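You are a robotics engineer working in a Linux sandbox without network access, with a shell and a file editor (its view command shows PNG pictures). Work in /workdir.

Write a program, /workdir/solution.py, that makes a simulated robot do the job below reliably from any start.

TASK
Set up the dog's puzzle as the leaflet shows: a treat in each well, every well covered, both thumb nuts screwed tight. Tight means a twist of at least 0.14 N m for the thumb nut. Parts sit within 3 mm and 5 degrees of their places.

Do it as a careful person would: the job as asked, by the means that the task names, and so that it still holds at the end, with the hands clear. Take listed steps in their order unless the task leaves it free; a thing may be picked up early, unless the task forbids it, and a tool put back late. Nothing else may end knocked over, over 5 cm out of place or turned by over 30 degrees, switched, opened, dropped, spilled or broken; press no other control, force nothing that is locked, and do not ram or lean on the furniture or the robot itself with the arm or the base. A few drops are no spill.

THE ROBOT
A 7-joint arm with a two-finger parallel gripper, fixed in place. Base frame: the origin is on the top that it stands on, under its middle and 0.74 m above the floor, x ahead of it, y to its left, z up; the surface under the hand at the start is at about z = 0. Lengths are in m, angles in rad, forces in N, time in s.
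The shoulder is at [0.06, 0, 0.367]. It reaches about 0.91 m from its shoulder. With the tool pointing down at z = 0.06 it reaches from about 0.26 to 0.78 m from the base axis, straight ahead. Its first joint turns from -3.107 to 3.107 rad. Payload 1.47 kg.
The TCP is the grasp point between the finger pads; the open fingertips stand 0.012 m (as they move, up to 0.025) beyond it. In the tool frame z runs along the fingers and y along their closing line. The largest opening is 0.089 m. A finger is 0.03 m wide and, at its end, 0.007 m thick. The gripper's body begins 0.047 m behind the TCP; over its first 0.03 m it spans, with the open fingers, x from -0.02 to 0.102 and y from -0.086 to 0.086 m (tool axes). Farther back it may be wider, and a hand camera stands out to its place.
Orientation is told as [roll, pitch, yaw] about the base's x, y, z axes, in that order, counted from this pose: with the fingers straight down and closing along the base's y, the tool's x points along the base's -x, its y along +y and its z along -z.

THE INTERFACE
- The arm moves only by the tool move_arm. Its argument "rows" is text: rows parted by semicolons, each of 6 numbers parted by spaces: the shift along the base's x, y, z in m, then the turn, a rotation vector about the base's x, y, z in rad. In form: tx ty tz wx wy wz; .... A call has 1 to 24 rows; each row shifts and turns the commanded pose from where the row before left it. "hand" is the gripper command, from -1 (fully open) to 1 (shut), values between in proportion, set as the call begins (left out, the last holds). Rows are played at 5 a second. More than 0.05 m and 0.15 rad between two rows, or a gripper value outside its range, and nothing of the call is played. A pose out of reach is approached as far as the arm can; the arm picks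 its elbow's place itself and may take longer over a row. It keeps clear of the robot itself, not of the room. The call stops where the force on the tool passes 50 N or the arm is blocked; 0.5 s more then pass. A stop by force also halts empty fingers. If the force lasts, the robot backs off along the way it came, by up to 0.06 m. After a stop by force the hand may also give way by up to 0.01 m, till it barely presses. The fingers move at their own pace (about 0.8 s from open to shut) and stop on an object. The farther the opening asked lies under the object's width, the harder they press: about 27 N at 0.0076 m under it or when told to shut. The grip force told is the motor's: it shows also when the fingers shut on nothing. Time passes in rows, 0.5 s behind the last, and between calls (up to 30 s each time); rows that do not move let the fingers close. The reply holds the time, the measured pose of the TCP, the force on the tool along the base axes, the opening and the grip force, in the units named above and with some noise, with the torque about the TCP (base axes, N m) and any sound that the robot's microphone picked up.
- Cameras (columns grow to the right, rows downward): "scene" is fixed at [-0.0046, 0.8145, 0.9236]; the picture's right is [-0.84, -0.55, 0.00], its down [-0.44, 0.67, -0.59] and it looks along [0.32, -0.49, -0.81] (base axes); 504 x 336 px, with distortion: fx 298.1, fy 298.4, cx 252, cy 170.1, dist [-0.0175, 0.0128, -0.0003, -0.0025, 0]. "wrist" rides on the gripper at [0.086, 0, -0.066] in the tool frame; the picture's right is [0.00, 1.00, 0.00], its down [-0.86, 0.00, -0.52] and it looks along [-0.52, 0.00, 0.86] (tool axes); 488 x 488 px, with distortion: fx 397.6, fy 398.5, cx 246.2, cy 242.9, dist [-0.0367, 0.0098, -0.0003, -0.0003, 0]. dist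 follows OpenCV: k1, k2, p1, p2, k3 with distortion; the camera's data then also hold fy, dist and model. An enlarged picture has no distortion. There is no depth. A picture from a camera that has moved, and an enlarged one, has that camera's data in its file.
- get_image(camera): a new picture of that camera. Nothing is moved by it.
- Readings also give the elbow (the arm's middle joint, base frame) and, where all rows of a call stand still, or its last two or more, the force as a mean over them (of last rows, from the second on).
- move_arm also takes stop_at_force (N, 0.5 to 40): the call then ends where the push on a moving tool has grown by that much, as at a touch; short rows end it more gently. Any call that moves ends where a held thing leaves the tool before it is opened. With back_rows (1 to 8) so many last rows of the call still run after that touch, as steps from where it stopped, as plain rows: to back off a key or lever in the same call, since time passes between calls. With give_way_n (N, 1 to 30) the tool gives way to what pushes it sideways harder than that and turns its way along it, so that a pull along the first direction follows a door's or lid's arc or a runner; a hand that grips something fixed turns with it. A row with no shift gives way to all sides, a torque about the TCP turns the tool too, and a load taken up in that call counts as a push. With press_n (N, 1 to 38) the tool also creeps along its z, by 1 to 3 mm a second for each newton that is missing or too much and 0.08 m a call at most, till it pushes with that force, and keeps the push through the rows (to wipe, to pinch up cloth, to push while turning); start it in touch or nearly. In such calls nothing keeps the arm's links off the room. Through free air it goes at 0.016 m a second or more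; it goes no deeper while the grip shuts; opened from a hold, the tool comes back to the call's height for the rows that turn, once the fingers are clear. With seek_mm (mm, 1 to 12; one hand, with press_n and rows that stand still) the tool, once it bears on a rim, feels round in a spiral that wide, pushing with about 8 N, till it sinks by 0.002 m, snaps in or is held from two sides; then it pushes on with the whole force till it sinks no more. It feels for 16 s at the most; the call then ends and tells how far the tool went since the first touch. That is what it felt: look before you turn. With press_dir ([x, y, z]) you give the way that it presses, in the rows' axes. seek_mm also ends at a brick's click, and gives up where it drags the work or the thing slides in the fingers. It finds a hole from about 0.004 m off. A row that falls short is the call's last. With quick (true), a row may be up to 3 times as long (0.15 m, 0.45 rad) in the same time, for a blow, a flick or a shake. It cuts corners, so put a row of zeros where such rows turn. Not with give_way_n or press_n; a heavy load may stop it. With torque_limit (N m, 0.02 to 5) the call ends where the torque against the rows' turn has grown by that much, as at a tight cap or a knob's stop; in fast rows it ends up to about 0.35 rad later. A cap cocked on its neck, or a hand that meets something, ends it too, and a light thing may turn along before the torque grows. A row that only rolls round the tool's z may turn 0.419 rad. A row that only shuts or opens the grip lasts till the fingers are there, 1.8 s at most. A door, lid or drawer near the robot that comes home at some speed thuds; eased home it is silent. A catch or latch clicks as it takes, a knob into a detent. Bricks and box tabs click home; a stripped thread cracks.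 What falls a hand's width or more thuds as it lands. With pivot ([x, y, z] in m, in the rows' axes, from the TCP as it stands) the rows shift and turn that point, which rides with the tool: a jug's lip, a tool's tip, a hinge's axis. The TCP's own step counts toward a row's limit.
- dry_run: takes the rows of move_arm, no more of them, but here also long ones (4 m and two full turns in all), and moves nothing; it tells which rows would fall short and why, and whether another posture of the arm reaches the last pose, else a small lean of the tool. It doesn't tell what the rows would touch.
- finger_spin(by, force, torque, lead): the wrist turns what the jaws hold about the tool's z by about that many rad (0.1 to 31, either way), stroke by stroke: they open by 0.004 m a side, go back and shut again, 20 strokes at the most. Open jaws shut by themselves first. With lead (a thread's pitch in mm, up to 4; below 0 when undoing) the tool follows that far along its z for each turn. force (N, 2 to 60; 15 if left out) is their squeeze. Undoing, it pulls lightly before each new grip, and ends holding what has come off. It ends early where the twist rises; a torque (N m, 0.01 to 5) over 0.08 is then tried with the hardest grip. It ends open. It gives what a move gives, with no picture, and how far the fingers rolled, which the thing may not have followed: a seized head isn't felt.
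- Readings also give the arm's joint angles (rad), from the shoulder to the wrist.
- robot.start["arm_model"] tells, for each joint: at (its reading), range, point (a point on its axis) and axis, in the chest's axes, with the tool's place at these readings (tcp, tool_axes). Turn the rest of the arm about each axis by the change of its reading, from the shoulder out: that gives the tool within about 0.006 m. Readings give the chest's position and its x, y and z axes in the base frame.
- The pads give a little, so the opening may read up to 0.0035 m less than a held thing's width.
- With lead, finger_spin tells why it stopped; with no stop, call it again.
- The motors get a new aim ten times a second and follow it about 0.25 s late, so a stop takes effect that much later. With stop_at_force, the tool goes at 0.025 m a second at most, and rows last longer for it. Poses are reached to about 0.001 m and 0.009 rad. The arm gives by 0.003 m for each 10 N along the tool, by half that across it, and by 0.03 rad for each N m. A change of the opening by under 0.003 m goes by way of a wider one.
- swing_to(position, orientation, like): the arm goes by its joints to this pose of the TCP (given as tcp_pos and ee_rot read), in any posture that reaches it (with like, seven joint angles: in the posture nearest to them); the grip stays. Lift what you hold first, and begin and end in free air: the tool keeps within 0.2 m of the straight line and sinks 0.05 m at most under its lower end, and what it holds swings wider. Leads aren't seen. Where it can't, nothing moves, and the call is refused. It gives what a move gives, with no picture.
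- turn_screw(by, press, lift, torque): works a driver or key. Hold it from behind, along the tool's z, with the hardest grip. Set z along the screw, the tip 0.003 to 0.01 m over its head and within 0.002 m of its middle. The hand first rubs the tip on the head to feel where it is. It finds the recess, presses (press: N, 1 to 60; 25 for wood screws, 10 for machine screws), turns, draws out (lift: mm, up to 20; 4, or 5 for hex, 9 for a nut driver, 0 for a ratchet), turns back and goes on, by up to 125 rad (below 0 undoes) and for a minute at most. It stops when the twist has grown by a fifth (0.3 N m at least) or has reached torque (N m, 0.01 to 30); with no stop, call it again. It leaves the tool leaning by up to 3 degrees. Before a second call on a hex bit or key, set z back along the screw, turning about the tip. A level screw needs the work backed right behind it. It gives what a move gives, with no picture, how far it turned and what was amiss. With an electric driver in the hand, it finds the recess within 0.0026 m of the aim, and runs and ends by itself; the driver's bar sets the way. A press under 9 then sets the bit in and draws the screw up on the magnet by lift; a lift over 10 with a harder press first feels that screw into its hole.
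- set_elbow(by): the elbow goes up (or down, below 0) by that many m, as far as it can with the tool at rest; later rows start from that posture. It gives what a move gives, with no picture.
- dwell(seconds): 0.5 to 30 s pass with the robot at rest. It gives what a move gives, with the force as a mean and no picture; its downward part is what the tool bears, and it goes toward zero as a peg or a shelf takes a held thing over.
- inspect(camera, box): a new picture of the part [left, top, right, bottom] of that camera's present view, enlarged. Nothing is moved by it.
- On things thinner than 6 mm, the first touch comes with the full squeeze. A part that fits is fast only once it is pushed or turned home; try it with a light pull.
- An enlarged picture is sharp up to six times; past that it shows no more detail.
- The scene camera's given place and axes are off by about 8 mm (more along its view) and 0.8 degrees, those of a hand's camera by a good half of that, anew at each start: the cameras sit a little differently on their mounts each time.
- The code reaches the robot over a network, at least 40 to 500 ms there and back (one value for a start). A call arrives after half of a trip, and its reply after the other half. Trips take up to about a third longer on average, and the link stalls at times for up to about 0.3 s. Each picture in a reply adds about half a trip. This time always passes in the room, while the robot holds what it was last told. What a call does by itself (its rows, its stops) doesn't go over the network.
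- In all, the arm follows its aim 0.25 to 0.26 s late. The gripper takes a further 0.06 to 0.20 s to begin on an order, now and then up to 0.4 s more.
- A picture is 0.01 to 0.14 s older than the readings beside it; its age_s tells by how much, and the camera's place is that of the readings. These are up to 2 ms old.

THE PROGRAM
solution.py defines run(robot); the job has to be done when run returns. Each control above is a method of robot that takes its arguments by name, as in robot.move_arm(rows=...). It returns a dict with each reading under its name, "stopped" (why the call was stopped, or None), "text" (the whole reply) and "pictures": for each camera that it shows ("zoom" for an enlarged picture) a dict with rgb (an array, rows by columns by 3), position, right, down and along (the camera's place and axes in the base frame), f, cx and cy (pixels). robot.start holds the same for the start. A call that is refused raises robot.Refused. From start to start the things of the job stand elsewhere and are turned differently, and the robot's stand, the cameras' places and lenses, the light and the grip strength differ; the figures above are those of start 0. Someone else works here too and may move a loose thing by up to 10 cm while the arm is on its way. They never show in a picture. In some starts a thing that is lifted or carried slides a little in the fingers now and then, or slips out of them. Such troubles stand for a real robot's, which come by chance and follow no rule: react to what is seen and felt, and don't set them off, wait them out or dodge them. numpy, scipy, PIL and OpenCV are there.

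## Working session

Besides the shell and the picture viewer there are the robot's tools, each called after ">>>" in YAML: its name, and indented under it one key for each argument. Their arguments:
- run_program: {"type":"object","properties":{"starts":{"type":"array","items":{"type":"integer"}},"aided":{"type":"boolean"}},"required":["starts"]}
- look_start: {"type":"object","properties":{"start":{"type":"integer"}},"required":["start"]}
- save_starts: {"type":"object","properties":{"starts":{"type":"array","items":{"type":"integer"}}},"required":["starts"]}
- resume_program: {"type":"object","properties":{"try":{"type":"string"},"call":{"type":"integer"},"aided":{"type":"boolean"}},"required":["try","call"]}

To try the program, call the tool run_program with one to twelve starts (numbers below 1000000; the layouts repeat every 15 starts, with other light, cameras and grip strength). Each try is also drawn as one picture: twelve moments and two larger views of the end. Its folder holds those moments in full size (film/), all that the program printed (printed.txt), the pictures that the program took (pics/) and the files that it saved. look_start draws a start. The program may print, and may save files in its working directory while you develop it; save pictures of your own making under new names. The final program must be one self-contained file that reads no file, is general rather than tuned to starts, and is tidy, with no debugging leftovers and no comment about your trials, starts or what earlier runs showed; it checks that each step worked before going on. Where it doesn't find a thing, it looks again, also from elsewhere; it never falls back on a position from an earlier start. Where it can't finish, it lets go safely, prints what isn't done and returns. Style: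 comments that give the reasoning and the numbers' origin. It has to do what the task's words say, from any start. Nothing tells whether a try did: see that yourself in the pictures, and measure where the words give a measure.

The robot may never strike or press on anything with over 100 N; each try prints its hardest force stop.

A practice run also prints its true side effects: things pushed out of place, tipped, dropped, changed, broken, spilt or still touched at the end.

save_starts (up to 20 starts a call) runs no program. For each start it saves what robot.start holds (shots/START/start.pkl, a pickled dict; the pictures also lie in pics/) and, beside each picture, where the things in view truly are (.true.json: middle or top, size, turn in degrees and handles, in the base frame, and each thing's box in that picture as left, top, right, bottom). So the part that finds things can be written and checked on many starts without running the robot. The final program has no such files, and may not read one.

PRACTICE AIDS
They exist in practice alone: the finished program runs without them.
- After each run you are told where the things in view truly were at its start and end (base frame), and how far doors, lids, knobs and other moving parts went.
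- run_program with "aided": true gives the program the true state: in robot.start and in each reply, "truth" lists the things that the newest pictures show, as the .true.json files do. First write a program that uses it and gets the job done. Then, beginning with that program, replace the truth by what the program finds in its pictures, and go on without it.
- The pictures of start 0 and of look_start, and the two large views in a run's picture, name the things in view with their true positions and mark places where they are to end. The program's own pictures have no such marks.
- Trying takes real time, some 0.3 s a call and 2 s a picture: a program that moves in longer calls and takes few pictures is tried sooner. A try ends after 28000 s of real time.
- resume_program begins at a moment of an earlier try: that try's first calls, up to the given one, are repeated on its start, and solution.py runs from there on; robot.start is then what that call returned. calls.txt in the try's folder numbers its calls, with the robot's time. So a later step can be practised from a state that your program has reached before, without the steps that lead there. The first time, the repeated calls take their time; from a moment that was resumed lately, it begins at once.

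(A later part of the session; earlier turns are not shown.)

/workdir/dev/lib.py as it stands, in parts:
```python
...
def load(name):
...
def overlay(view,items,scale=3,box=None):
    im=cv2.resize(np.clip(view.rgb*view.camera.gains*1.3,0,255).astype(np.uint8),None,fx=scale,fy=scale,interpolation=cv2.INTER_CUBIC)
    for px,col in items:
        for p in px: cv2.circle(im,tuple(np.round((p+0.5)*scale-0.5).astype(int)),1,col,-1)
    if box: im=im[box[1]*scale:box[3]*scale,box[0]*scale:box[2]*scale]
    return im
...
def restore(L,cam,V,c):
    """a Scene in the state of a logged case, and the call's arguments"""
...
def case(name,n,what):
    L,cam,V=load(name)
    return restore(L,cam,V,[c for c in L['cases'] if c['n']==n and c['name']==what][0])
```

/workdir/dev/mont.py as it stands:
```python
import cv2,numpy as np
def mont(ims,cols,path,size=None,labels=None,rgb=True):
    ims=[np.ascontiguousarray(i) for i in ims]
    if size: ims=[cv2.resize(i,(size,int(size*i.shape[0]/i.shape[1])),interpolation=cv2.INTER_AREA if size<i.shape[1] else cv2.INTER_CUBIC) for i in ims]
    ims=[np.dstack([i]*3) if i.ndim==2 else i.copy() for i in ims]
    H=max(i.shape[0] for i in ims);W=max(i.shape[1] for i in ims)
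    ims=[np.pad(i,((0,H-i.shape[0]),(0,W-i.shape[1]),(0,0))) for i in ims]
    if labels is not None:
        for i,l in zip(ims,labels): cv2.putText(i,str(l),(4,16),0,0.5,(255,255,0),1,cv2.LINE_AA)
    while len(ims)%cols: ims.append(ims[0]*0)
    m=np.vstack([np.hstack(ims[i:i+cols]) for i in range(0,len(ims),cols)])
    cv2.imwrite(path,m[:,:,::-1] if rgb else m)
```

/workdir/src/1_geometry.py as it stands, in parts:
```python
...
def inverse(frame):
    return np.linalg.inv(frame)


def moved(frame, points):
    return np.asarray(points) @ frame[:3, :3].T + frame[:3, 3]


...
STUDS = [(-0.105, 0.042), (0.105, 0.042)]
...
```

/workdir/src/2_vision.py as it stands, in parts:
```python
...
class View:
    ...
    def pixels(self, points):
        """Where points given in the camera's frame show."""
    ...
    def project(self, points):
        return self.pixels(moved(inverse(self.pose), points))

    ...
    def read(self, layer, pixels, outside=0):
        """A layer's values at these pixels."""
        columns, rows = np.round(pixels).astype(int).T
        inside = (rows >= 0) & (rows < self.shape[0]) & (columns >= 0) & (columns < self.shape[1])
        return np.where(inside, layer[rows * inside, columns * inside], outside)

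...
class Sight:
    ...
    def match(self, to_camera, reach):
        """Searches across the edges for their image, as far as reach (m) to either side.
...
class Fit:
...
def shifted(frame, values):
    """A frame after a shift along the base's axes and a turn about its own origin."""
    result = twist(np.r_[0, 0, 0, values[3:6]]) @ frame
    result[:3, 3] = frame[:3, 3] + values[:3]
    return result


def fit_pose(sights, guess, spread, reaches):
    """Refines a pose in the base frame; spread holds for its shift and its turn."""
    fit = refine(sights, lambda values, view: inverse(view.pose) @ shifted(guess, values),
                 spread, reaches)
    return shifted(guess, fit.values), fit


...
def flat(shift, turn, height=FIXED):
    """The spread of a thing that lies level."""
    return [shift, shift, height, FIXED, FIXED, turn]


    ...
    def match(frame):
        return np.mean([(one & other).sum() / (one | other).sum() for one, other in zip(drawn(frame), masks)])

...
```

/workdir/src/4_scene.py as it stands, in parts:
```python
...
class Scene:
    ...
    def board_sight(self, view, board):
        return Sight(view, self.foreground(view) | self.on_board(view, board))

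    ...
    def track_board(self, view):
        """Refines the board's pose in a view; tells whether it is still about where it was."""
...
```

View /workdir/my/show.png

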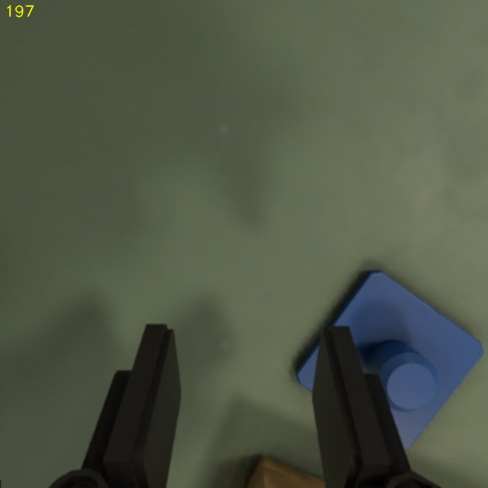

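>>> run_program:
  starts: [100,101,102,103,104,105,106,107,108,109,110,112]

```text
start 100: the program ran to its end; ended at 1324 s after 601 calls; force stops 0; side effects: none; picture: runs/030_start100/film.png
truly, at the start (base frame, m): puzzle board middle [0.328, 0.301, 0.025], turned -7.0 degrees; bone treat middle [0.188, 0.123, 0.008], turned -164.0 degrees; bone treat middle [0.268, 0.439, 0.008], turned 22.0 degrees; bone treat middle [0.195, 0.485, 0.008], turned -83.0 degrees; bone treat middle [-0.006, 0.294, 0.012], turned 71.0 degrees; bone treat middle [0.016, 0.377, 0.012], turned -124.0 degrees; puzzle slider middle [0.524, 0.121, 0.014], turned 84.0 degrees; swing cover middle [0.722, 0.18, 0.015], turned 48.0 degrees; puzzle slider middle [0.388, 0.106, 0.014], turned 39.0 degrees; swing cover middle [0.709, 0.394, 0.015], turned 18.0 degrees; bone block middle [0.585, 0.367, 0.016], turned -55.0 degrees; thumb nut middle [-0.02, 0.516, 0.008], turned 61.0 degrees; thumb nut middle [0.065, 0.477, 0.008], turned 43.0 degrees
truly, at the end (base frame, m): puzzle board middle [0.328, 0.3, 0.025], turned -7.0 degrees; puzzle slider middle [0.389, 0.249, 0.046], turned 173.0 degrees; swing cover middle [0.398, 0.334, 0.047], turned 173.0 degrees; puzzle slider middle [0.254, 0.266, 0.046], turned -7.0 degrees; swing cover middle [0.269, 0.349, 0.047], turned -8.0 degrees; bone block middle [0.323, 0.257, 0.048], turned -7.0 degrees; thumb nut middle [0.437, 0.329, 0.049], turned -73.0 degrees; thumb nut middle [0.229, 0.355, 0.049], turned 54.0 degrees; dog puzzle leaflet middle [0.25, 0.624, 0.133], turned 0.0 degrees; treat tray middle [0.05, 0.305, 0.005], turned 0.0 degrees
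434 setback the right thumb nut is not where it was put
501 setback the right thumb nut is not where it was put
The puzzle is set up.

start 101: the program ran to its end; ended at 1235 s after 484 calls; force stops 0; side effects: none; picture: runs/030_start101/film.png
truly, at the start (base frame, m): puzzle board middle [0.436, 0.342, 0.025], turned 92.0 degrees; bone treat middle [0.093, 0.458, 0.008], turned 26.0 degrees; bone treat middle [0.127, 0.229, 0.012], turned 171.0 degrees; bone treat middle [0.27, 0.131, 0.008], turned 146.0 degrees; bone treat middle [0.274, 0.324, 0.008], turned -179.0 degrees; bone treat middle [0.284, 0.396, 0.008], turned 147.0 degrees; puzzle slider middle [0.595, 0.085, 0.014], turned 71.0 degrees; swing cover middle [0.738, 0.161, 0.015], turned -154.0 degrees; puzzle slider middle [0.624, 0.302, 0.014], turned 98.0 degrees; swing cover middle [0.729, 0.452, 0.015], turned -163.0 degrees; bone block middle [0.582, 0.43, 0.016], turned 75.0 degrees; thumb nut middle [-0.06, 0.365, 0.008], turned 126.0 degrees; thumb nut middle [0.155, 0.439, 0.008], turned 105.0 degrees; dog puzzle leaflet middle [0.377, 0.605, 0.133], turned -2.0 degrees; treat tray middle [0.104, 0.251, 0.005], turned 12.0 degrees
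truly, at the end (base frame, m): puzzle board middle [0.435, 0.341, 0.025], turned 92.0 degrees; puzzle slider middle [0.476, 0.411, 0.046], turned 92.0 degrees; swing cover middle [0.392, 0.405, 0.047], turned -88.0 degrees; puzzle slider middle [0.481, 0.276, 0.046], turned 92.0 degrees; swing cover middle [0.395, 0.275, 0.047], turned 92.0 degrees; bone block middle [0.479, 0.343, 0.048], turned 92.0 degrees; thumb nut middle [0.39, 0.445, 0.049], turned 163.0 degrees; thumb nut middle [0.397, 0.235, 0.049], turned 78.0 degrees; dog puzzle leaflet middle [0.377, 0.605, 0.133], turned -2.0 degrees; treat tray middle [0.104, 0.251, 0.005], turned 12.0 degrees
The puzzle is set up.

start 102: the program ran to its end; ended at 1302 s after 486 calls; force stops 0; side effects: none; picture: runs/030_start102/film.png
truly, at the start (base frame, m): puzzle board middle [0.443, -0.145, 0.025], turned 41.0 degrees; bone treat middle [0.294, 0.033, 0.012], turned 116.0 degrees; bone treat middle [0.368, 0.084, 0.008], turned 170.0 degrees; bone treat middle [0.176, -0.159, 0.008], turned 180.0 degrees; bone treat middle [0.291, -0.303, 0.008], turned 143.0 degrees; bone treat middle [0.179, 0.119, 0.008], turned -46.0 degrees; puzzle slider middle [0.496, -0.389, 0.014], turned 51.0 degrees; swing cover middle [0.572, -0.53, 0.015], turned -87.0 degrees; puzzle slider middle [0.605, -0.352, 0.014], turned 15.0 degrees; swing cover middle [0.755, -0.322, 0.015], turned 15.0 degrees; bone block middle [0.641, -0.189, 0.016], turned -165.0 degrees; thumb nut middle [0.419, 0.032, 0.008], turned -15.0 degrees; thumb nut middle [0.362, 0.162, 0.008], turned -52.0 degrees; dog puzzle leaflet middle [0.617, 0.056, 0.133], turned -45.0 degrees; treat tray middle [0.251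, -0.032, 0.005], turned -45.0 degrees
truly, at the end (base frame, m): puzzle board middle [0.442, -0.145, 0.025], turned 41.0 degrees; puzzle slider middle [0.42, -0.222, 0.046], turned 42.0 degrees; swing cover middle [0.365, -0.156, 0.047], turned 42.0 degrees; puzzle slider middle [0.522, -0.132, 0.046], turned 41.0 degrees; swing cover middle [0.463, -0.07, 0.047], turned -138.0 degrees; bone block middle [0.471, -0.176, 0.048], turned -139.0 degrees; thumb nut middle [0.336, -0.183, 0.049], turned 34.0 degrees; thumb nut middle [0.493, -0.044, 0.049], turned 75.0 degrees; treat tray middle [0.251, -0.032, 0.005], turned -45.0 degrees; dog puzzle leaflet middle [0.617, 0.056, 0.133], turned -45.0 degrees
The puzzle is set up.

start 103: the program ran to its end; ended at 1338 s after 562 calls; force stops 0; side effects: none; picture: runs/030_start103/film.png
truly, at the start (base frame, m): puzzle board middle [0.35, 0.25, 0.025], turned 0.0 degrees; bone treat middle [0.398, 0.079, 0.008], turned 42.0 degrees; bone treat middle [0.27, 0.04, 0.008], turned 172.0 degrees; bone treat middle [0.052, 0.308, 0.012], turned 43.0 degrees; bone treat middle [0.323, 0.375, 0.008], turned -141.0 degrees; bone treat middle [0.156, 0.391, 0.008], turned -131.0 degrees; puzzle slider middle [0.539, 0.074, 0.014], turned 148.0 degrees; swing cover middle [0.706, 0.206, 0.015], turned -46.0 degrees; puzzle slider middle [0.556, 0.221, 0.014], turned 21.0 degrees; swing cover middle [0.789, 0.381, 0.015], turned 23.0 degrees; bone block middle [0.591, 0.35, 0.016], turned 48.0 degrees; thumb nut middle [0.235, 0.387, 0.008], turned -44.0 degrees; thumb nut middle [0.034, 0.467, 0.008], turned 43.0 degrees; dog puzzle leaflet middle [0.299, 0.55, 0.133], turned 4.0 degrees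; treat tray middle [0.076, 0.281, 0.005], turned -13.0 degrees
truly, at the end (base frame, m): puzzle board middle [0.349, 0.249, 0.025], turned 0.0 degrees; puzzle slider middle [0.417, 0.206, 0.046], turned 180.0 degrees; swing cover middle [0.284, 0.291, 0.047], turned 0.0 degrees; puzzle slider middle [0.281, 0.206, 0.046], turned 0.0 degrees; swing cover middle [0.415, 0.292, 0.047], turned 180.0 degrees; bone block middle [0.35, 0.206, 0.048], turned 0.0 degrees; thumb nut middle [0.244, 0.291, 0.049], turned -4.0 degrees; thumb nut middle [0.454, 0.291, 0.049], turned -77.0 degrees; treat tray middle [0.076, 0.28, 0.005], turned -13.0 degrees; dog puzzle leaflet middle [0.299, 0.55, 0.133], turned 4.0 degrees
203 setback the slider has been moved
206 setback the slider was not found as it had been
The puzzle is set up.

start 104: the program ran to its end; ended at 1041 s after 443 calls; force stops 0; side effects: none; picture: runs/030_start104/film.png
truly, at the start (base frame, m): puzzle board middle [0.297, -0.308, 0.025], turned -90.0 degrees; bone treat middle [0.448, -0.279, 0.008], turned 137.0 degrees; bone treat middle [0.276, -0.015, 0.012], turned -72.0 degrees; bone treat middle [0.457, -0.118, 0.008], turned -56.0 degrees; bone treat middle [0.372, -0.087, 0.012], turned -154.0 degrees; bone treat middle [0.35, 0.081, 0.008], turned -36.0 degrees; puzzle slider middle [0.298, -0.689, 0.014], turned -149.0 degrees; swing cover middle [0.079, -0.586, 0.015], turned 18.0 degrees; puzzle slider middle [0.228, -0.529, 0.014], turned 6.0 degrees; swing cover middle [0.466, -0.563, 0.015], turned 46.0 degrees; bone block middle [0.446, -0.404, 0.016], turned 11.0 degrees; thumb nut middle [0.281, 0.129, 0.008], turned -93.0 degrees; thumb nut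 middle [0.468, 0.108, 0.008], turned 168.0 degrees
truly, at the end (base frame, m): puzzle board middle [0.296, -0.307, 0.025], turned -90.0 degrees; puzzle slider middle [0.253, -0.375, 0.046], turned -90.0 degrees; swing cover middle [0.338, -0.372, 0.047], turned 90.0 degrees; puzzle slider middle [0.253, -0.238, 0.046], turned 90.0 degrees; swing cover middle [0.339, -0.242, 0.047], turned -90.0 degrees; bone block middle [0.253, -0.308, 0.048], turned -90.0 degrees; thumb nut middle [0.338, -0.412, 0.049], turned -105.0 degrees; thumb nut middle [0.338, -0.202, 0.049], turned -162.0 degrees; treat tray middle [0.288, -0.064, 0.005], turned -83.0 degrees; dog puzzle leaflet middle [0.615, -0.224, 0.133], turned -92.0 degrees
The puzzle is set up.

start 105: the program ran to its end; ended at 1222 s after 552 calls; force stops 0; side effects: none; picture: runs/030_start105/film.png
truly, at the start (base frame, m): puzzle board middle [0.3, 0.297, 0.025], turned -89.0 degrees; bone treat middle [0.223, 0.683, 0.008], turned 106.0 degrees; bone treat middle [0.155, 0.23, 0.008], turned 106.0 degrees; bone treat middle [0.222, 0.552, 0.012], turned 90.0 degrees; bone treat middle [0.157, 0.383, 0.008], turned -61.0 degrees; bone treat middle [0.144, 0.493, 0.008], turned 103.0 degrees; puzzle slider middle [0.449, -0.118, 0.014], turned 28.0 degrees; swing cover middle [0.179, -0.131, 0.015], turned 22.0 degrees; puzzle slider middle [0.212, 0.048, 0.014], turned 122.0 degrees; swing cover middle [0.411, 0.042, 0.015], turned 57.0 degrees; bone block middle [0.463, 0.222, 0.016], turned -95.0 degrees; thumb nut middle [0.418, 0.679, 0.008], turned -134.0 degrees; thumb nut middle [0.476, 0.461, 0.008], turned -92.0 degrees; dog puzzle leaflet middle [0.621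, 0.376, 0.133], turned -90.0 degrees
truly, at the end (base frame, m): puzzle board middle [0.3, 0.296, 0.025], turned -89.0 degrees; puzzle slider middle [0.258, 0.228, 0.046], turned 90.0 degrees; swing cover middle [0.342, 0.232, 0.047], turned 91.0 degrees; puzzle slider middle [0.256, 0.364, 0.046], turned 90.0 degrees; swing cover middle [0.341, 0.361, 0.047], turned -89.0 degrees; bone block middle [0.258, 0.296, 0.048], turned -89.0 degrees; thumb nut middle [0.343, 0.192, 0.049], turned -42.0 degrees; thumb nut middle [0.341, 0.402, 0.049], turned -16.0 degrees; treat tray middle [0.313, 0.533, 0.005], turned -90.0 degrees; dog puzzle leaflet middle [0.621, 0.376, 0.133], turned -90.0 degrees
50 setback the arm fell short
479 setback the board is not where it was
The puzzle is set up.

start 106: the program ran to its end; ended at 1098 s after 463 calls; force stops 0; side effects: none; picture: runs/030_start106/film.png
truly, at the start (base frame, m): puzzle board middle [0.333, -0.163, 0.025], turned 141.0 degrees; bone treat middle [0.38, 0.111, 0.008], turned 154.0 degrees; bone treat middle [0.239, 0.201, 0.012], turned 124.0 degrees; bone treat middle [0.185, 0.284, 0.008], turned 175.0 degrees; bone treat middle [0.537, 0.022, 0.008], turned 175.0 degrees; bone treat middle [0.474, -0.019, 0.008], turned 96.0 degrees; puzzle slider middle [0.645, -0.361, 0.014], turned -60.0 degrees; swing cover middle [0.598, -0.504, 0.015], turned -161.0 degrees; puzzle slider middle [0.547, -0.261, 0.014], turned 32.0 degrees; swing cover middle [0.639, -0.186, 0.015], turned 148.0 degrees; bone block middle [0.774, -0.293, 0.016], turned 70.0 degrees; thumb nut middle [0.465, 0.068, 0.008], turned -168.0 degrees; thumb nut middle [0.352, 0.249, 0.008], turned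 124.0 degrees
truly, at the end (base frame, m): puzzle board middle [0.328, -0.157, 0.025], turned 139.0 degrees; puzzle slider middle [0.306, -0.081, 0.046], turned -41.0 degrees; swing cover middle [0.252, -0.147, 0.047], turned -42.0 degrees; puzzle slider middle [0.406, -0.169, 0.046], turned -41.0 degrees; swing cover middle [0.349, -0.232, 0.047], turned 139.0 degrees; bone block middle [0.356, -0.126, 0.048], turned -41.0 degrees; thumb nut middle [0.38, -0.258, 0.049], turned -119.0 degrees; thumb nut middle [0.222, -0.12, 0.049], turned 81.0 degrees; treat tray middle [0.222, 0.12, 0.005], turned -43.0 degrees; dog puzzle leaflet middle [0.644, 0.137, 0.133], turned -45.0 degrees
217 setback the bone block has been moved
The puzzle is set up.

start 107: the program ran to its end; ended at 1109 s after 466 calls; force stops 0; side effects: none; picture: runs/030_start107/film.png
truly, at the start (base frame, m): puzzle board middle [0.389, -0.035, 0.025], turned -45.0 degrees; bone treat middle [0.234, 0.386, 0.008], turned 41.0 degrees; bone treat middle [0.365, 0.203, 0.008], turned -178.0 degrees; bone treat middle [0.184, -0.169, 0.008], turned -88.0 degrees; bone treat middle [0.401, 0.134, 0.008], turned 49.0 degrees; bone treat middle [0.542, 0.029, 0.008], turned 81.0 degrees; puzzle slider middle [0.39, -0.241, 0.014], turned -52.0 degrees; swing cover middle [0.809, -0.273, 0.015], turned -169.0 degrees; puzzle slider middle [0.514, -0.208, 0.014], turned -105.0 degrees; swing cover middle [0.792, -0.108, 0.015], turned -169.0 degrees; bone block middle [0.632, -0.075, 0.016], turned 20.0 degrees; thumb nut middle [0.356, 0.272, 0.008], turned -46.0 degrees
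truly, at the end (base frame, m): puzzle board middle [0.387, -0.035, 0.025], turned -45.0 degrees; puzzle slider middle [0.309, -0.018, 0.046], turned -45.0 degrees; swing cover middle [0.462, -0.051, 0.047], turned 136.0 degrees; puzzle slider middle [0.404, -0.112, 0.046], turned -44.0 degrees; swing cover middle [0.37, 0.04, 0.047], turned -45.0 degrees; bone block middle [0.357, -0.066, 0.048], turned -45.0 degrees; thumb nut middle [0.491, -0.079, 0.049], turned -127.0 degrees; thumb nut middle [0.342, 0.069, 0.049], turned 3.0 degrees; treat tray middle [0.216, 0.145, 0.005], turned -45.0 degrees; dog puzzle leaflet middle [0.617, 0.197, 0.133], turned -45.0 degrees
The puzzle is set up.

start 108: the program ran to its end; ended at 1238 s after 465 calls; force stops 0; side effects: none; picture: runs/030_start108/film.png
truly, at the start (base frame, m): puzzle board middle [0.443, -0.147, 0.025], turned -46.0 degrees; bone treat middle [0.381, 0.237, 0.008], turned 162.0 degrees; bone treat middle [0.228, 0.047, 0.012], turned -50.0 degrees; bone treat middle [0.197, -0.139, 0.008], turned 139.0 degrees; bone treat middle [0.334, 0.055, 0.012], turned 23.0 degrees; bone treat middle [0.279, -0.191, 0.008], turned -173.0 degrees; puzzle slider middle [0.32, -0.313, 0.014], turned 86.0 degrees; swing cover middle [0.577, -0.409, 0.015], turned -115.0 degrees; puzzle slider middle [0.726, -0.17, 0.014], turned 17.0 degrees; swing cover middle [0.707, -0.298, 0.015], turned 155.0 degrees; bone block middle [0.492, 0.018, 0.016], turned -65.0 degrees; thumb nut middle [0.444, 0.114, 0.008], turned 124.0 degrees; thumb nut middle [0.193, 0.212, 0.008], turned -171.0 degrees
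truly, at the end (base frame, m): puzzle board middle [0.442, -0.147, 0.025], turned -46.0 degrees; puzzle slider middle [0.364, -0.128, 0.046], turned 134.0 degrees; swing cover middle [0.517, -0.165, 0.047], turned 134.0 degrees; puzzle slider middle [0.458, -0.226, 0.046], turned -46.0 degrees; swing cover middle [0.426, -0.072, 0.047], turned -47.0 degrees; bone block middle [0.411, -0.178, 0.048], turned -46.0 degrees; thumb nut middle [0.399, -0.043, 0.049], turned -54.0 degrees; thumb nut middle [0.545, -0.194, 0.049], turned -149.0 degrees; treat tray middle [0.251, 0.039, 0.005], turned -45.0 degrees; dog puzzle leaflet middle [0.618, 0.123, 0.133], turned -45.0 degrees
The puzzle is set up.

start 109: the program ran to its end; ended at 1384 s after 526 calls; force stops 0; side effects: none; picture: runs/030_start109/film.png
truly, at the start (base frame, m): puzzle board middle [0.431, 0.123, 0.025], turned -40.0 degrees; bone treat middle [0.593, 0.009, 0.008], turned 46.0 degrees; bone treat middle [0.337, -0.043, 0.008], turned 67.0 degrees; bone treat middle [0.61, 0.263, 0.012], turned 137.0 degrees; bone treat middle [0.642, 0.052, 0.008], turned -106.0 degrees; bone treat middle [0.385, -0.12, 0.008], turned -108.0 degrees; puzzle slider middle [0.175, 0.108, 0.014], turned -7.0 degrees; swing cover middle [0.142, -0.15, 0.015], turned -146.0 degrees; puzzle slider middle [0.247, 0.002, 0.014], turned 79.0 degrees; swing cover middle [0.181, -0.281, 0.015], turned 108.0 degrees; bone block middle [0.29, -0.164, 0.016], turned -114.0 degrees; thumb nut middle [0.737, 0.355, 0.008], turned -124.0 degrees; thumb nut middle [0.783, 0.322, 0.008], turned -61.0 degrees; dog puzzle leaflet middle [0.681, -0.112, 0.133], turned -135.0 degrees; treat tray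 middle [0.589, 0.283, 0.005], turned -139.0 degrees
truly, at the end (base frame, m): puzzle board middle [0.43, 0.122, 0.025], turned -40.0 degrees; puzzle slider middle [0.454, 0.046, 0.046], turned -40.0 degrees; swing cover middle [0.507, 0.112, 0.047], turned 140.0 degrees; puzzle slider middle [0.35, 0.133, 0.046], turned 140.0 degrees; swing cover middle [0.407, 0.196, 0.047], turned -41.0 degrees; bone block middle [0.403, 0.088, 0.048], turned -40.0 degrees; thumb nut middle [0.377, 0.222, 0.049], turned 0.0 degrees; thumb nut middle [0.538, 0.087, 0.049], turned -16.0 degrees; treat tray middle [0.589, 0.283, 0.005], turned -139.0 degrees; dog puzzle leaflet middle [0.681, -0.112, 0.133], turned -135.0 degrees
310 setback the swing cover has been moved
The puzzle is set up.

start 110: the program ran to its end; ended at 1170 s after 535 calls; force stops 0; side effects: none; picture: runs/030_start110/film.png
truly, at the start (base frame, m): puzzle board middle [0.224, -0.267, 0.025], turned -167.0 degrees; bone treat middle [0.397, 0.136, 0.008], turned -110.0 degrees; bone treat middle [0.159, -0.059, 0.008], turned -33.0 degrees; bone treat middle [0.295, 0.092, 0.008], turned 9.0 degrees; bone treat middle [0.314, -0.001, 0.012], turned -95.0 degrees; bone treat middle [0.479, -0.131, 0.008], turned -11.0 degrees; puzzle slider middle [0.246, -0.504, 0.014], turned -60.0 degrees; swing cover middle [0.182, -0.774, 0.015], turned 140.0 degrees; puzzle slider middle [0.442, -0.229, 0.014], turned 26.0 degrees; swing cover middle [0.498, -0.631, 0.015], turned 30.0 degrees; bone block middle [0.385, -0.457, 0.016], turned -50.0 degrees; thumb nut middle [0.494, 0.05, 0.008], turned -98.0 degrees; thumb nut middle [0.489, 0.172, 0.008], turned 136.0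 degrees; dog puzzle leaflet middle [0.624, -0.25, 0.133], turned -90.0 degrees; treat tray middle [0.305, -0.05, 0.005], turned -90.0 degrees
truly, at the end (base frame, m): puzzle board middle [0.224, -0.266, 0.025], turned -167.0 degrees; puzzle slider middle [0.149, -0.239, 0.046], turned 13.0 degrees; swing cover middle [0.169, -0.322, 0.047], turned 12.0 degrees; puzzle slider middle [0.281, -0.209, 0.046], turned 13.0 degrees; swing cover middle [0.296, -0.292, 0.047], turned -167.0 degrees; bone block middle [0.215, -0.224, 0.048], turned 13.0 degrees; thumb nut middle [0.335, -0.283, 0.049], turned -65.0 degrees; thumb nut middle [0.131, -0.33, 0.049], turned 68.0 degrees; treat tray middle [0.305, -0.05, 0.005], turned -90.0 degrees; dog puzzle leaflet middle [0.624, -0.25, 0.133], turned -90.0 degrees
57 setback the treat cannot be reached
68 setback the treat cannot be reached
191 setback the arm fell short
The puzzle is set up.

start 112: the program ran to its end; ended at 1141 s after 447 calls; force stops 0; side effects: none; picture: runs/030_start112/film.png
truly, at the start (base frame, m): puzzle board middle [0.453, -0.117, 0.025], turned -45.0 degrees; bone treat middle [0.207, 0.28, 0.008], turned 136.0 degrees; bone treat middle [0.265, 0.074, 0.012], turned -62.0 degrees; bone treat middle [0.501, 0.021, 0.008], turned 94.0 degrees; bone treat middle [0.311, -0.026, 0.008], turned 50.0 degrees; bone treat middle [0.587, -0.023, 0.008], turned -141.0 degrees; puzzle slider middle [0.32, -0.203, 0.014], turned -150.0 degrees; swing cover middle [0.571, -0.452, 0.015], turned -101.0 degrees; puzzle slider middle [0.382, -0.362, 0.014], turned 91.0 degrees; swing cover middle [0.708, -0.296, 0.015], turned -145.0 degrees; bone block middle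 [0.672, -0.106, 0.016], turned 0.0 degrees; thumb nut middle [0.171, 0.12, 0.008], turned -58.0 degrees; thumb nut middle [0.381, 0.237, 0.008], turned -66.0 degrees; treat tray middle [0.286, 0.074, 0.005], turned -45.0 degrees
truly, at the end (base frame, m): puzzle board middle [0.451, -0.117, 0.025], turned -45.0 degrees; puzzle slider middle [0.374, -0.099, 0.046], turned -45.0 degrees; swing cover middle [0.528, -0.133, 0.047], turned 134.0 degrees; puzzle slider middle [0.469, -0.195, 0.046], turned 135.0 degrees; swing cover middle [0.436, -0.041, 0.047], turned -45.0 degrees; bone block middle [0.421, -0.146, 0.048], turned -45.0 degrees; thumb nut middle [0.555, -0.162, 0.049], turned -18.0 degrees; thumb nut middle [0.407, -0.013, 0.049], turned 178.0 degrees; treat tray middle [0.286, 0.074, 0.005], turned -45.0 degrees; dog puzzle leaflet middle [0.66, 0.155, 0.133], turned -46.0 degrees
The puzzle is set up.
```

```bash
cd /workdir; python3 dev/show.py 030_start100 385 505 -k=held,lowered,spin,fitted,setback,fallen,track,grip,closed | cut -c1-170 | head -90; python3 dev/show.py 030_start100 420 445 -q -p
```

```text
386 spin 2.793 2 0.0444 0.0001842 [ 0.   0.1 27.7] None
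389 spin 2.793 2 0.0445 0 [ 0.4 -0.3 27.7] None
392 spin 1.117 3 0.0432 0 [ 0.1  0.1 27. ] the twist at the wrist rose to the torque asked for
395 track [328.1 300.6  -0.2][ 0.   0.  -7.1] s0.96/m0.28
395 fitted left thumb nut [-0.1  0.2 -0.2][-0. -0. -0.] s0.96/m0.45 0.9002
400 grip thumb nut [-0.  -0.  27.9][180.   0. 105.] True
404 closed 0.0303 0.02994 28.2 [0.4 0.1 -0.6]
409 held thumb nut [ 0.3 -0.  27.6][-0.3 -0.2 75. ] s1.0/m0.21 [ 0.   0.  27.6][-0.1 -0.2 75. ]
409 track [327.8 300.   -0.2][ 0.   0.  -7.1] s0.95/m0.35
411 held thumb nut [ 0.2  0.1 27.8][-0.3 -0.2 75. ] s1.0/m0.27 [ 0.   0.  27.6][-0.1 -0.2 75. ]
411 track [328.6 304.7  -0.2][ 0.  0. -7.] s0.75/m0.67
413 lowered [0.4 0.5 9. ] [-0.5 0.2 0.2] stopped in row 6: the force on the tool changed by as much as was aske
414 spin 2.793 2 0.0448 0.008423 [ 0.1  1.1 35.8] None
417 spin 0 0 0 0.008423 [ 0.  -1.3 46.3] the grip shut on nothing
420 track [328.2 304.6  -0.2][ 0.   0.  -7.1] s0.76/m0.8
420 fitted right thumb nut [-0.1 -0.1  5.9][ 0. -0. -0.] s0.13/m1.8 0.06193
424 track [328.3 300.8  -0.2][ 0.   0.  -7.2] s1.0/m0.14
424 fitted right thumb nut [0.  0.  8.4][0. 0. 0.] s0.0/m2.0 0
428 track [327.7 300.6  -0.2][ 0.   0.  -7.1] s1.0/m0.18
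428 fitted right thumb nut [0.  0.  8.4][0. 0. 0.] s0.0/m2.0 0
434 track [328.6 300.4  -0.2][ 0.   0.  -7.1] s1.0/m0.18
434 fitted right thumb nut [0.  0.  8.4][0. 0. 0.] s0.0/m2.0 0
434 setback the right thumb nut is not where it was put
448 fallen thumb nut [441.  347.8  45. ][-46.5  83.5  10.6] 0.9347 4
450 grip thumb nut [-13.9   0.   30.2][180.  -51.6  -0. ] False
453 closed 0.0298 0.03 28.3 [-0.8 -0.3 -0.3]
458 held thumb nut [-14.9  -0.   30. ][ -0.   51.5 179.9] s0.86/m0.72 [-14.7   0.   30.1][  0.   51.5 179.9]
467 grip thumb nut [-0.  -0.  27.9][180.   0.  15.] True
471 closed 0.0303 0.02994 28.4 [-0.2 0.7 0.3]
476 held thumb nut [-0.3 -0.  27.6][ -0.1   0.4 164.9] s1.0/m0.23 [-0.5 -0.  27.7][ -0.    0.1 164.9]
476 track [327.5 300.2  -0.2][-0.   0.  -7.1] s0.93/m0.35
478 held thumb nut [-0.3  0.1 27.8][ -0.1   0.3 164.9] s0.98/m0.28 [-0.5 -0.  27.7][ -0.    0.1 164.9]
478 track [328.2 305.2  -0.2][-0.   0.  -7.1] s0.83/m0.57
480 lowered [ 0.1 -0.5  9. ] [-0.5 -0.2 -0.6] stopped in row 4: the force on the tool changed by as much as was aske
481 spin 2.793 2 0.0449 0.008412 [ 0.2 -0.5 35.9] None
484 spin 0 0 0 0.008412 [ 0.4 -0.8 38.9] the jaws are shut, and hold nothing
487 track [327.6 304.2  -0.2][-0.   0.  -7.1] s0.77/m0.66
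487 fitted right thumb nut [-0.1 -0.   6.1][ 0. -0.  0.] s0.13/m1.79 0.05383
491 track [328.2 300.5  -0.2][-0.   0.  -7.2] s0.96/m0.27
491 fitted right thumb nut [0.2 0.6 3.6][-0. -0. -0.] s0.51/m1.23 0.01567
495 track [327.8 300.8  -0.2][-0.   0.  -7.1] s0.96/m0.19
495 fitted right thumb nut [-0.4  0.4 -3.6][-0. -0.  0.] s0.57/m1.07 0.01601
501 track [328.4 300.3  -0.2][ 0.   0.  -7.1] s0.95/m0.29
501 fitted right thumb nut [ 0.6 -0.1  9. ][-0.  0. -0.] s0.58/m1.14 0.0542
501 setback the right thumb nut is not where it was put
```

View /workdir/my/show.png

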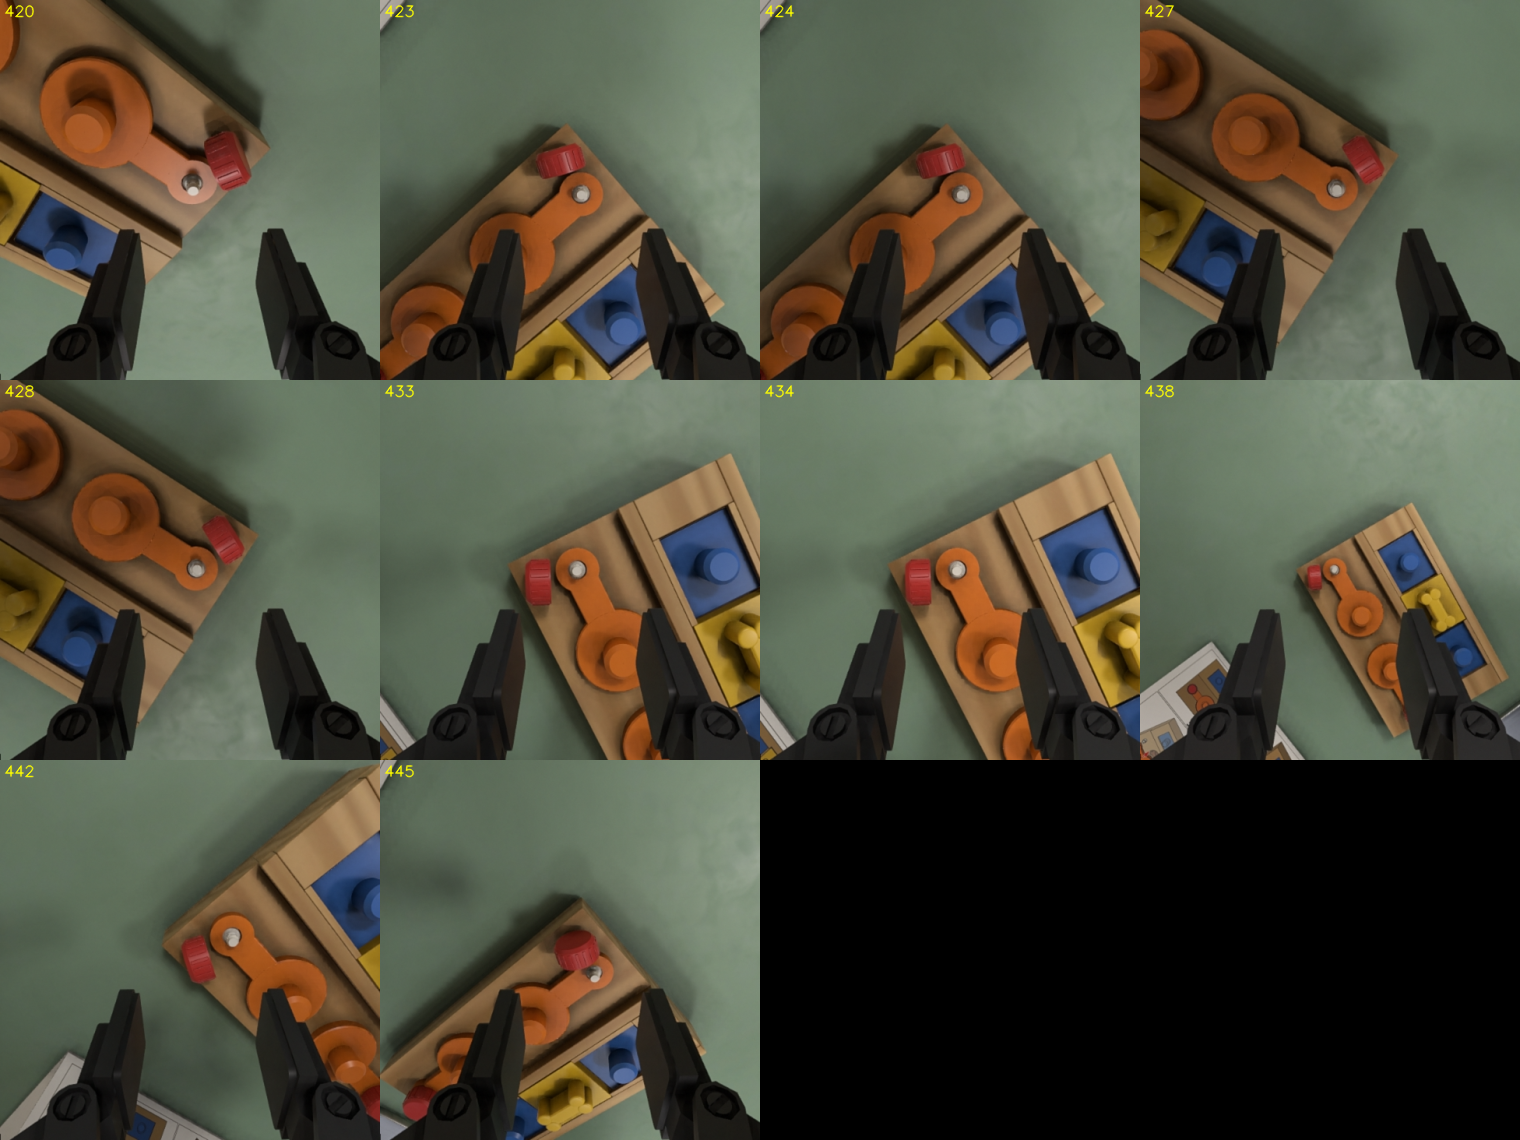

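```bash
cd /workdir && cat > dev/v_track.py <<'E'
exec(open('dev/lib.py').read())
ims=[]
for a in sys.argv[1:]:
    run,n=a.split(':'); n=int(n)
    sc,(view,)=case(run,n,'track_board')
    b0=sc.board.copy()
    sights=[sc.board_sight(view,sc.board)]
    fits=[fit_pose(sights,sc.board,flat(0.003,0.015),(0.003,0.0015,0.001)),fit_pose(sights,sc.board,flat(0.01,0.05),(0.008,0.005,0.003,0.0015,0.001))]
    print(a,[(1000*(inverse(b0)@b)[:2,3],round(f.share,2),round(f.misfit,2)) for b,f in fits])
    T=inverse(view.pose)@b0
    p,found,nm,clear=sights[0].match(T,0.001)
    px=view.pixels(moved(T,p))
    ims.append(overlay(view,[(px[clear],(0,255,0)),(px[~clear],(255,0,0)),(view.project(moved(fits[1][0],p)),(255,0,255))],2))
mont(ims,2,'my/show.png',800)
E
python3 dev/show.py 030_start105 455 480 -k=track,setback,board| cut -c1-150;  python3 dev/v_track.py 030_start100:411 030_start105:$(python3 dev/show.py 030_start105 470 479 -k=track | tail -2 | head -1 | cut -d' ' -f1)
```

```text
457 track [300.  296.9  -0.5][  0.   -0.  -88.9] s0.84/m0.6
459 track [300.7 297.2  -0.5][  0.   -0.  -89.1] s0.64/m0.86
463 track [300.5 296.8  -0.5][  0.   -0.  -89.1] s1.0/m0.07
466 track [300.  297.2  -0.5][  0.  -0. -89.] s0.88/m0.57
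468 track [300.7 297.   -0.5][  0.   -0.  -89.2] s0.62/m0.82
471 track [300.4 296.8  -0.5][  0.   -0.  -89.1] s1.0/m0.07
474 track [299.9 296.9  -0.5][  0.  -0. -89.] s0.81/m0.6
476 track [300.7 297.1  -0.5][  0.   -0.  -89.1] s0.63/m0.89
479 track [300.4 296.6  -0.5][  0.   -0.  -89.1] s1.0/m0.06
479 setback the board is not where it was
030_start100:411 [(array([0.2, 0.4]), np.float64(0.76), np.float64(0.84)), (array([0.3, 4.8]), np.float64(0.75), np.float64(0.67))]
030_start105:476 [(array([-0.2,  0.8]), np.float64(0.63), np.float64(0.9)), (array([-0.2,  0.8]), np.float64(0.63), np.float64(0.89))]
```

View /workdir/my/show.png

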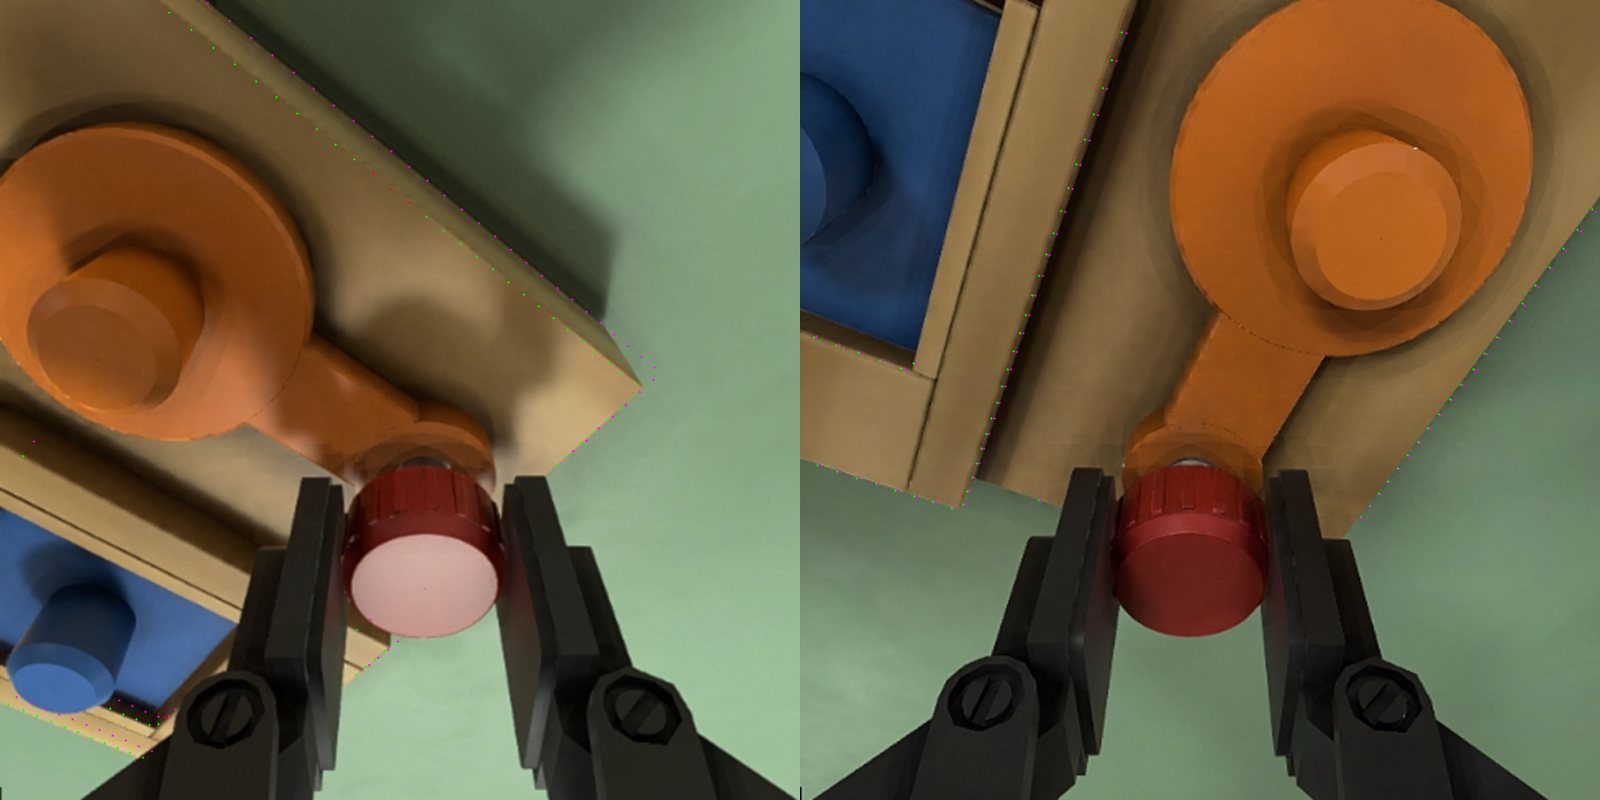

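```bash
cd /workdir && cp -r src my/src_030 && cat > dev/t_track.py <<'E'
# re-runs all logged track_board cases; lists low shares and jumps
exec(open('dev/lib.py').read())
import os,gc
notes=[]
def note(*a): notes.append(a)
runs=[os.path.basename(r) for p in sys.argv[1:] if p[0]!='-' for r in sorted(glob.glob(f'runs/{p}*'))]
rng=np.random.default_rng(0)
S=[];J=[];bad=[]
for run in runs:
    L,cam,V=load(run)
    for c in L['cases']:
        if c['name']!='track_board': continue
        if '-s' in sys.argv and rng.random()>0.3: continue
        sc,(view,)=restore(L,cam,V,c); b0=sc.board.copy()
        ok=sc.track_board(view); _,b,fit=notes[-1]
        jump=max(np.linalg.norm(moved(b,p)-moved(b0,p)) for p in [(*s,0) for s in STUDS])
        if '-s' in sys.argv:
            if not ok: continue
            a=rng.uniform(0,7); d=rng.uniform(0.002,0.009)
            sc.board=shifted(b,[d*np.cos(a),d*np.sin(a),0,0,0,rng.uniform(-.03,.03)]); b0=b
            ok=sc.track_board(view); _,b,fit=notes[-1]
            jump=max(np.linalg.norm(moved(b,p)-moved(b0,p)) for p in [(*s,0) for s in STUDS])*ok
        S.append(fit.share);J.append(jump)
        if (not ok and '-s' not in sys.argv) or jump>0.002: bad.append(f"{run[:3]}_{run[9:]}:{c['n']} s{fit.share:.2f} j{1000*jump:.1f}")
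    del L,V; gc.collect()
print(len(S),'share pct',np.round(100*np.percentile(S,[0,1,5,10,25,50])),'jump pct',np.round(1000*np.percentile(J,[50,90,99]),2).tolist(),'refused',np.mean(np.array(S)<0.7))
print(len(bad),' | '.join(bad[:60]))
E
(time python3 dev/t_track.py 029 030) 2>&1 | head -5 & (python3 dev/t_track.py 029 030 -s > my/o2.txt); wait; cat my/o2.txt
```

```text
538 share pct [62. 73. 84. 89. 93. 97.] jump pct [0.45, 0.96, 3.16] refused 0.00929368029739777
11 030_100:411 s0.75 j5.0 | 030_100:424 s1.00 j3.9 | 030_100:478 s0.83 j5.1 | 030_100:491 s0.96 j3.9 | 030_105:459 s0.64 j1.3 | 030_105:468 s0.62 j1.2 | 030_105:476 s0.63 j1.1 | 030_105:548 s1.00 j2.1 | 030_106:444 s0.89 j3.8 | 030_106:459 s1.00 j4.7 | 030_109:197 s0.93 j2.1

real	0m40.339s
user	0m38.647s
151 share pct [25. 31. 61. 77. 91. 95.] jump pct [0.04, 0.63, 9.39] refused 0.07947019867549669
14 030_100:334 s0.77 j6.5 | 030_100:409 s0.81 j4.0 | 030_100:501 s0.67 j12.2 | 030_100:543 s0.78 j4.7 | 030_100:600 s0.92 j2.4 | 030_102:346 s0.95 j3.9 | 030_104:312 s0.72 j5.8 | 030_104:317 s0.81 j4.2 | 030_104:392 s0.80 j6.5 | 030_106:350 s0.74 j10.8 | 030_107:352 s0.76 j2.8 | 030_108:289 s0.67 j3.0 | 030_108:395 s0.86 j5.8 | 030_108:411 s0.83 j8.0
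```

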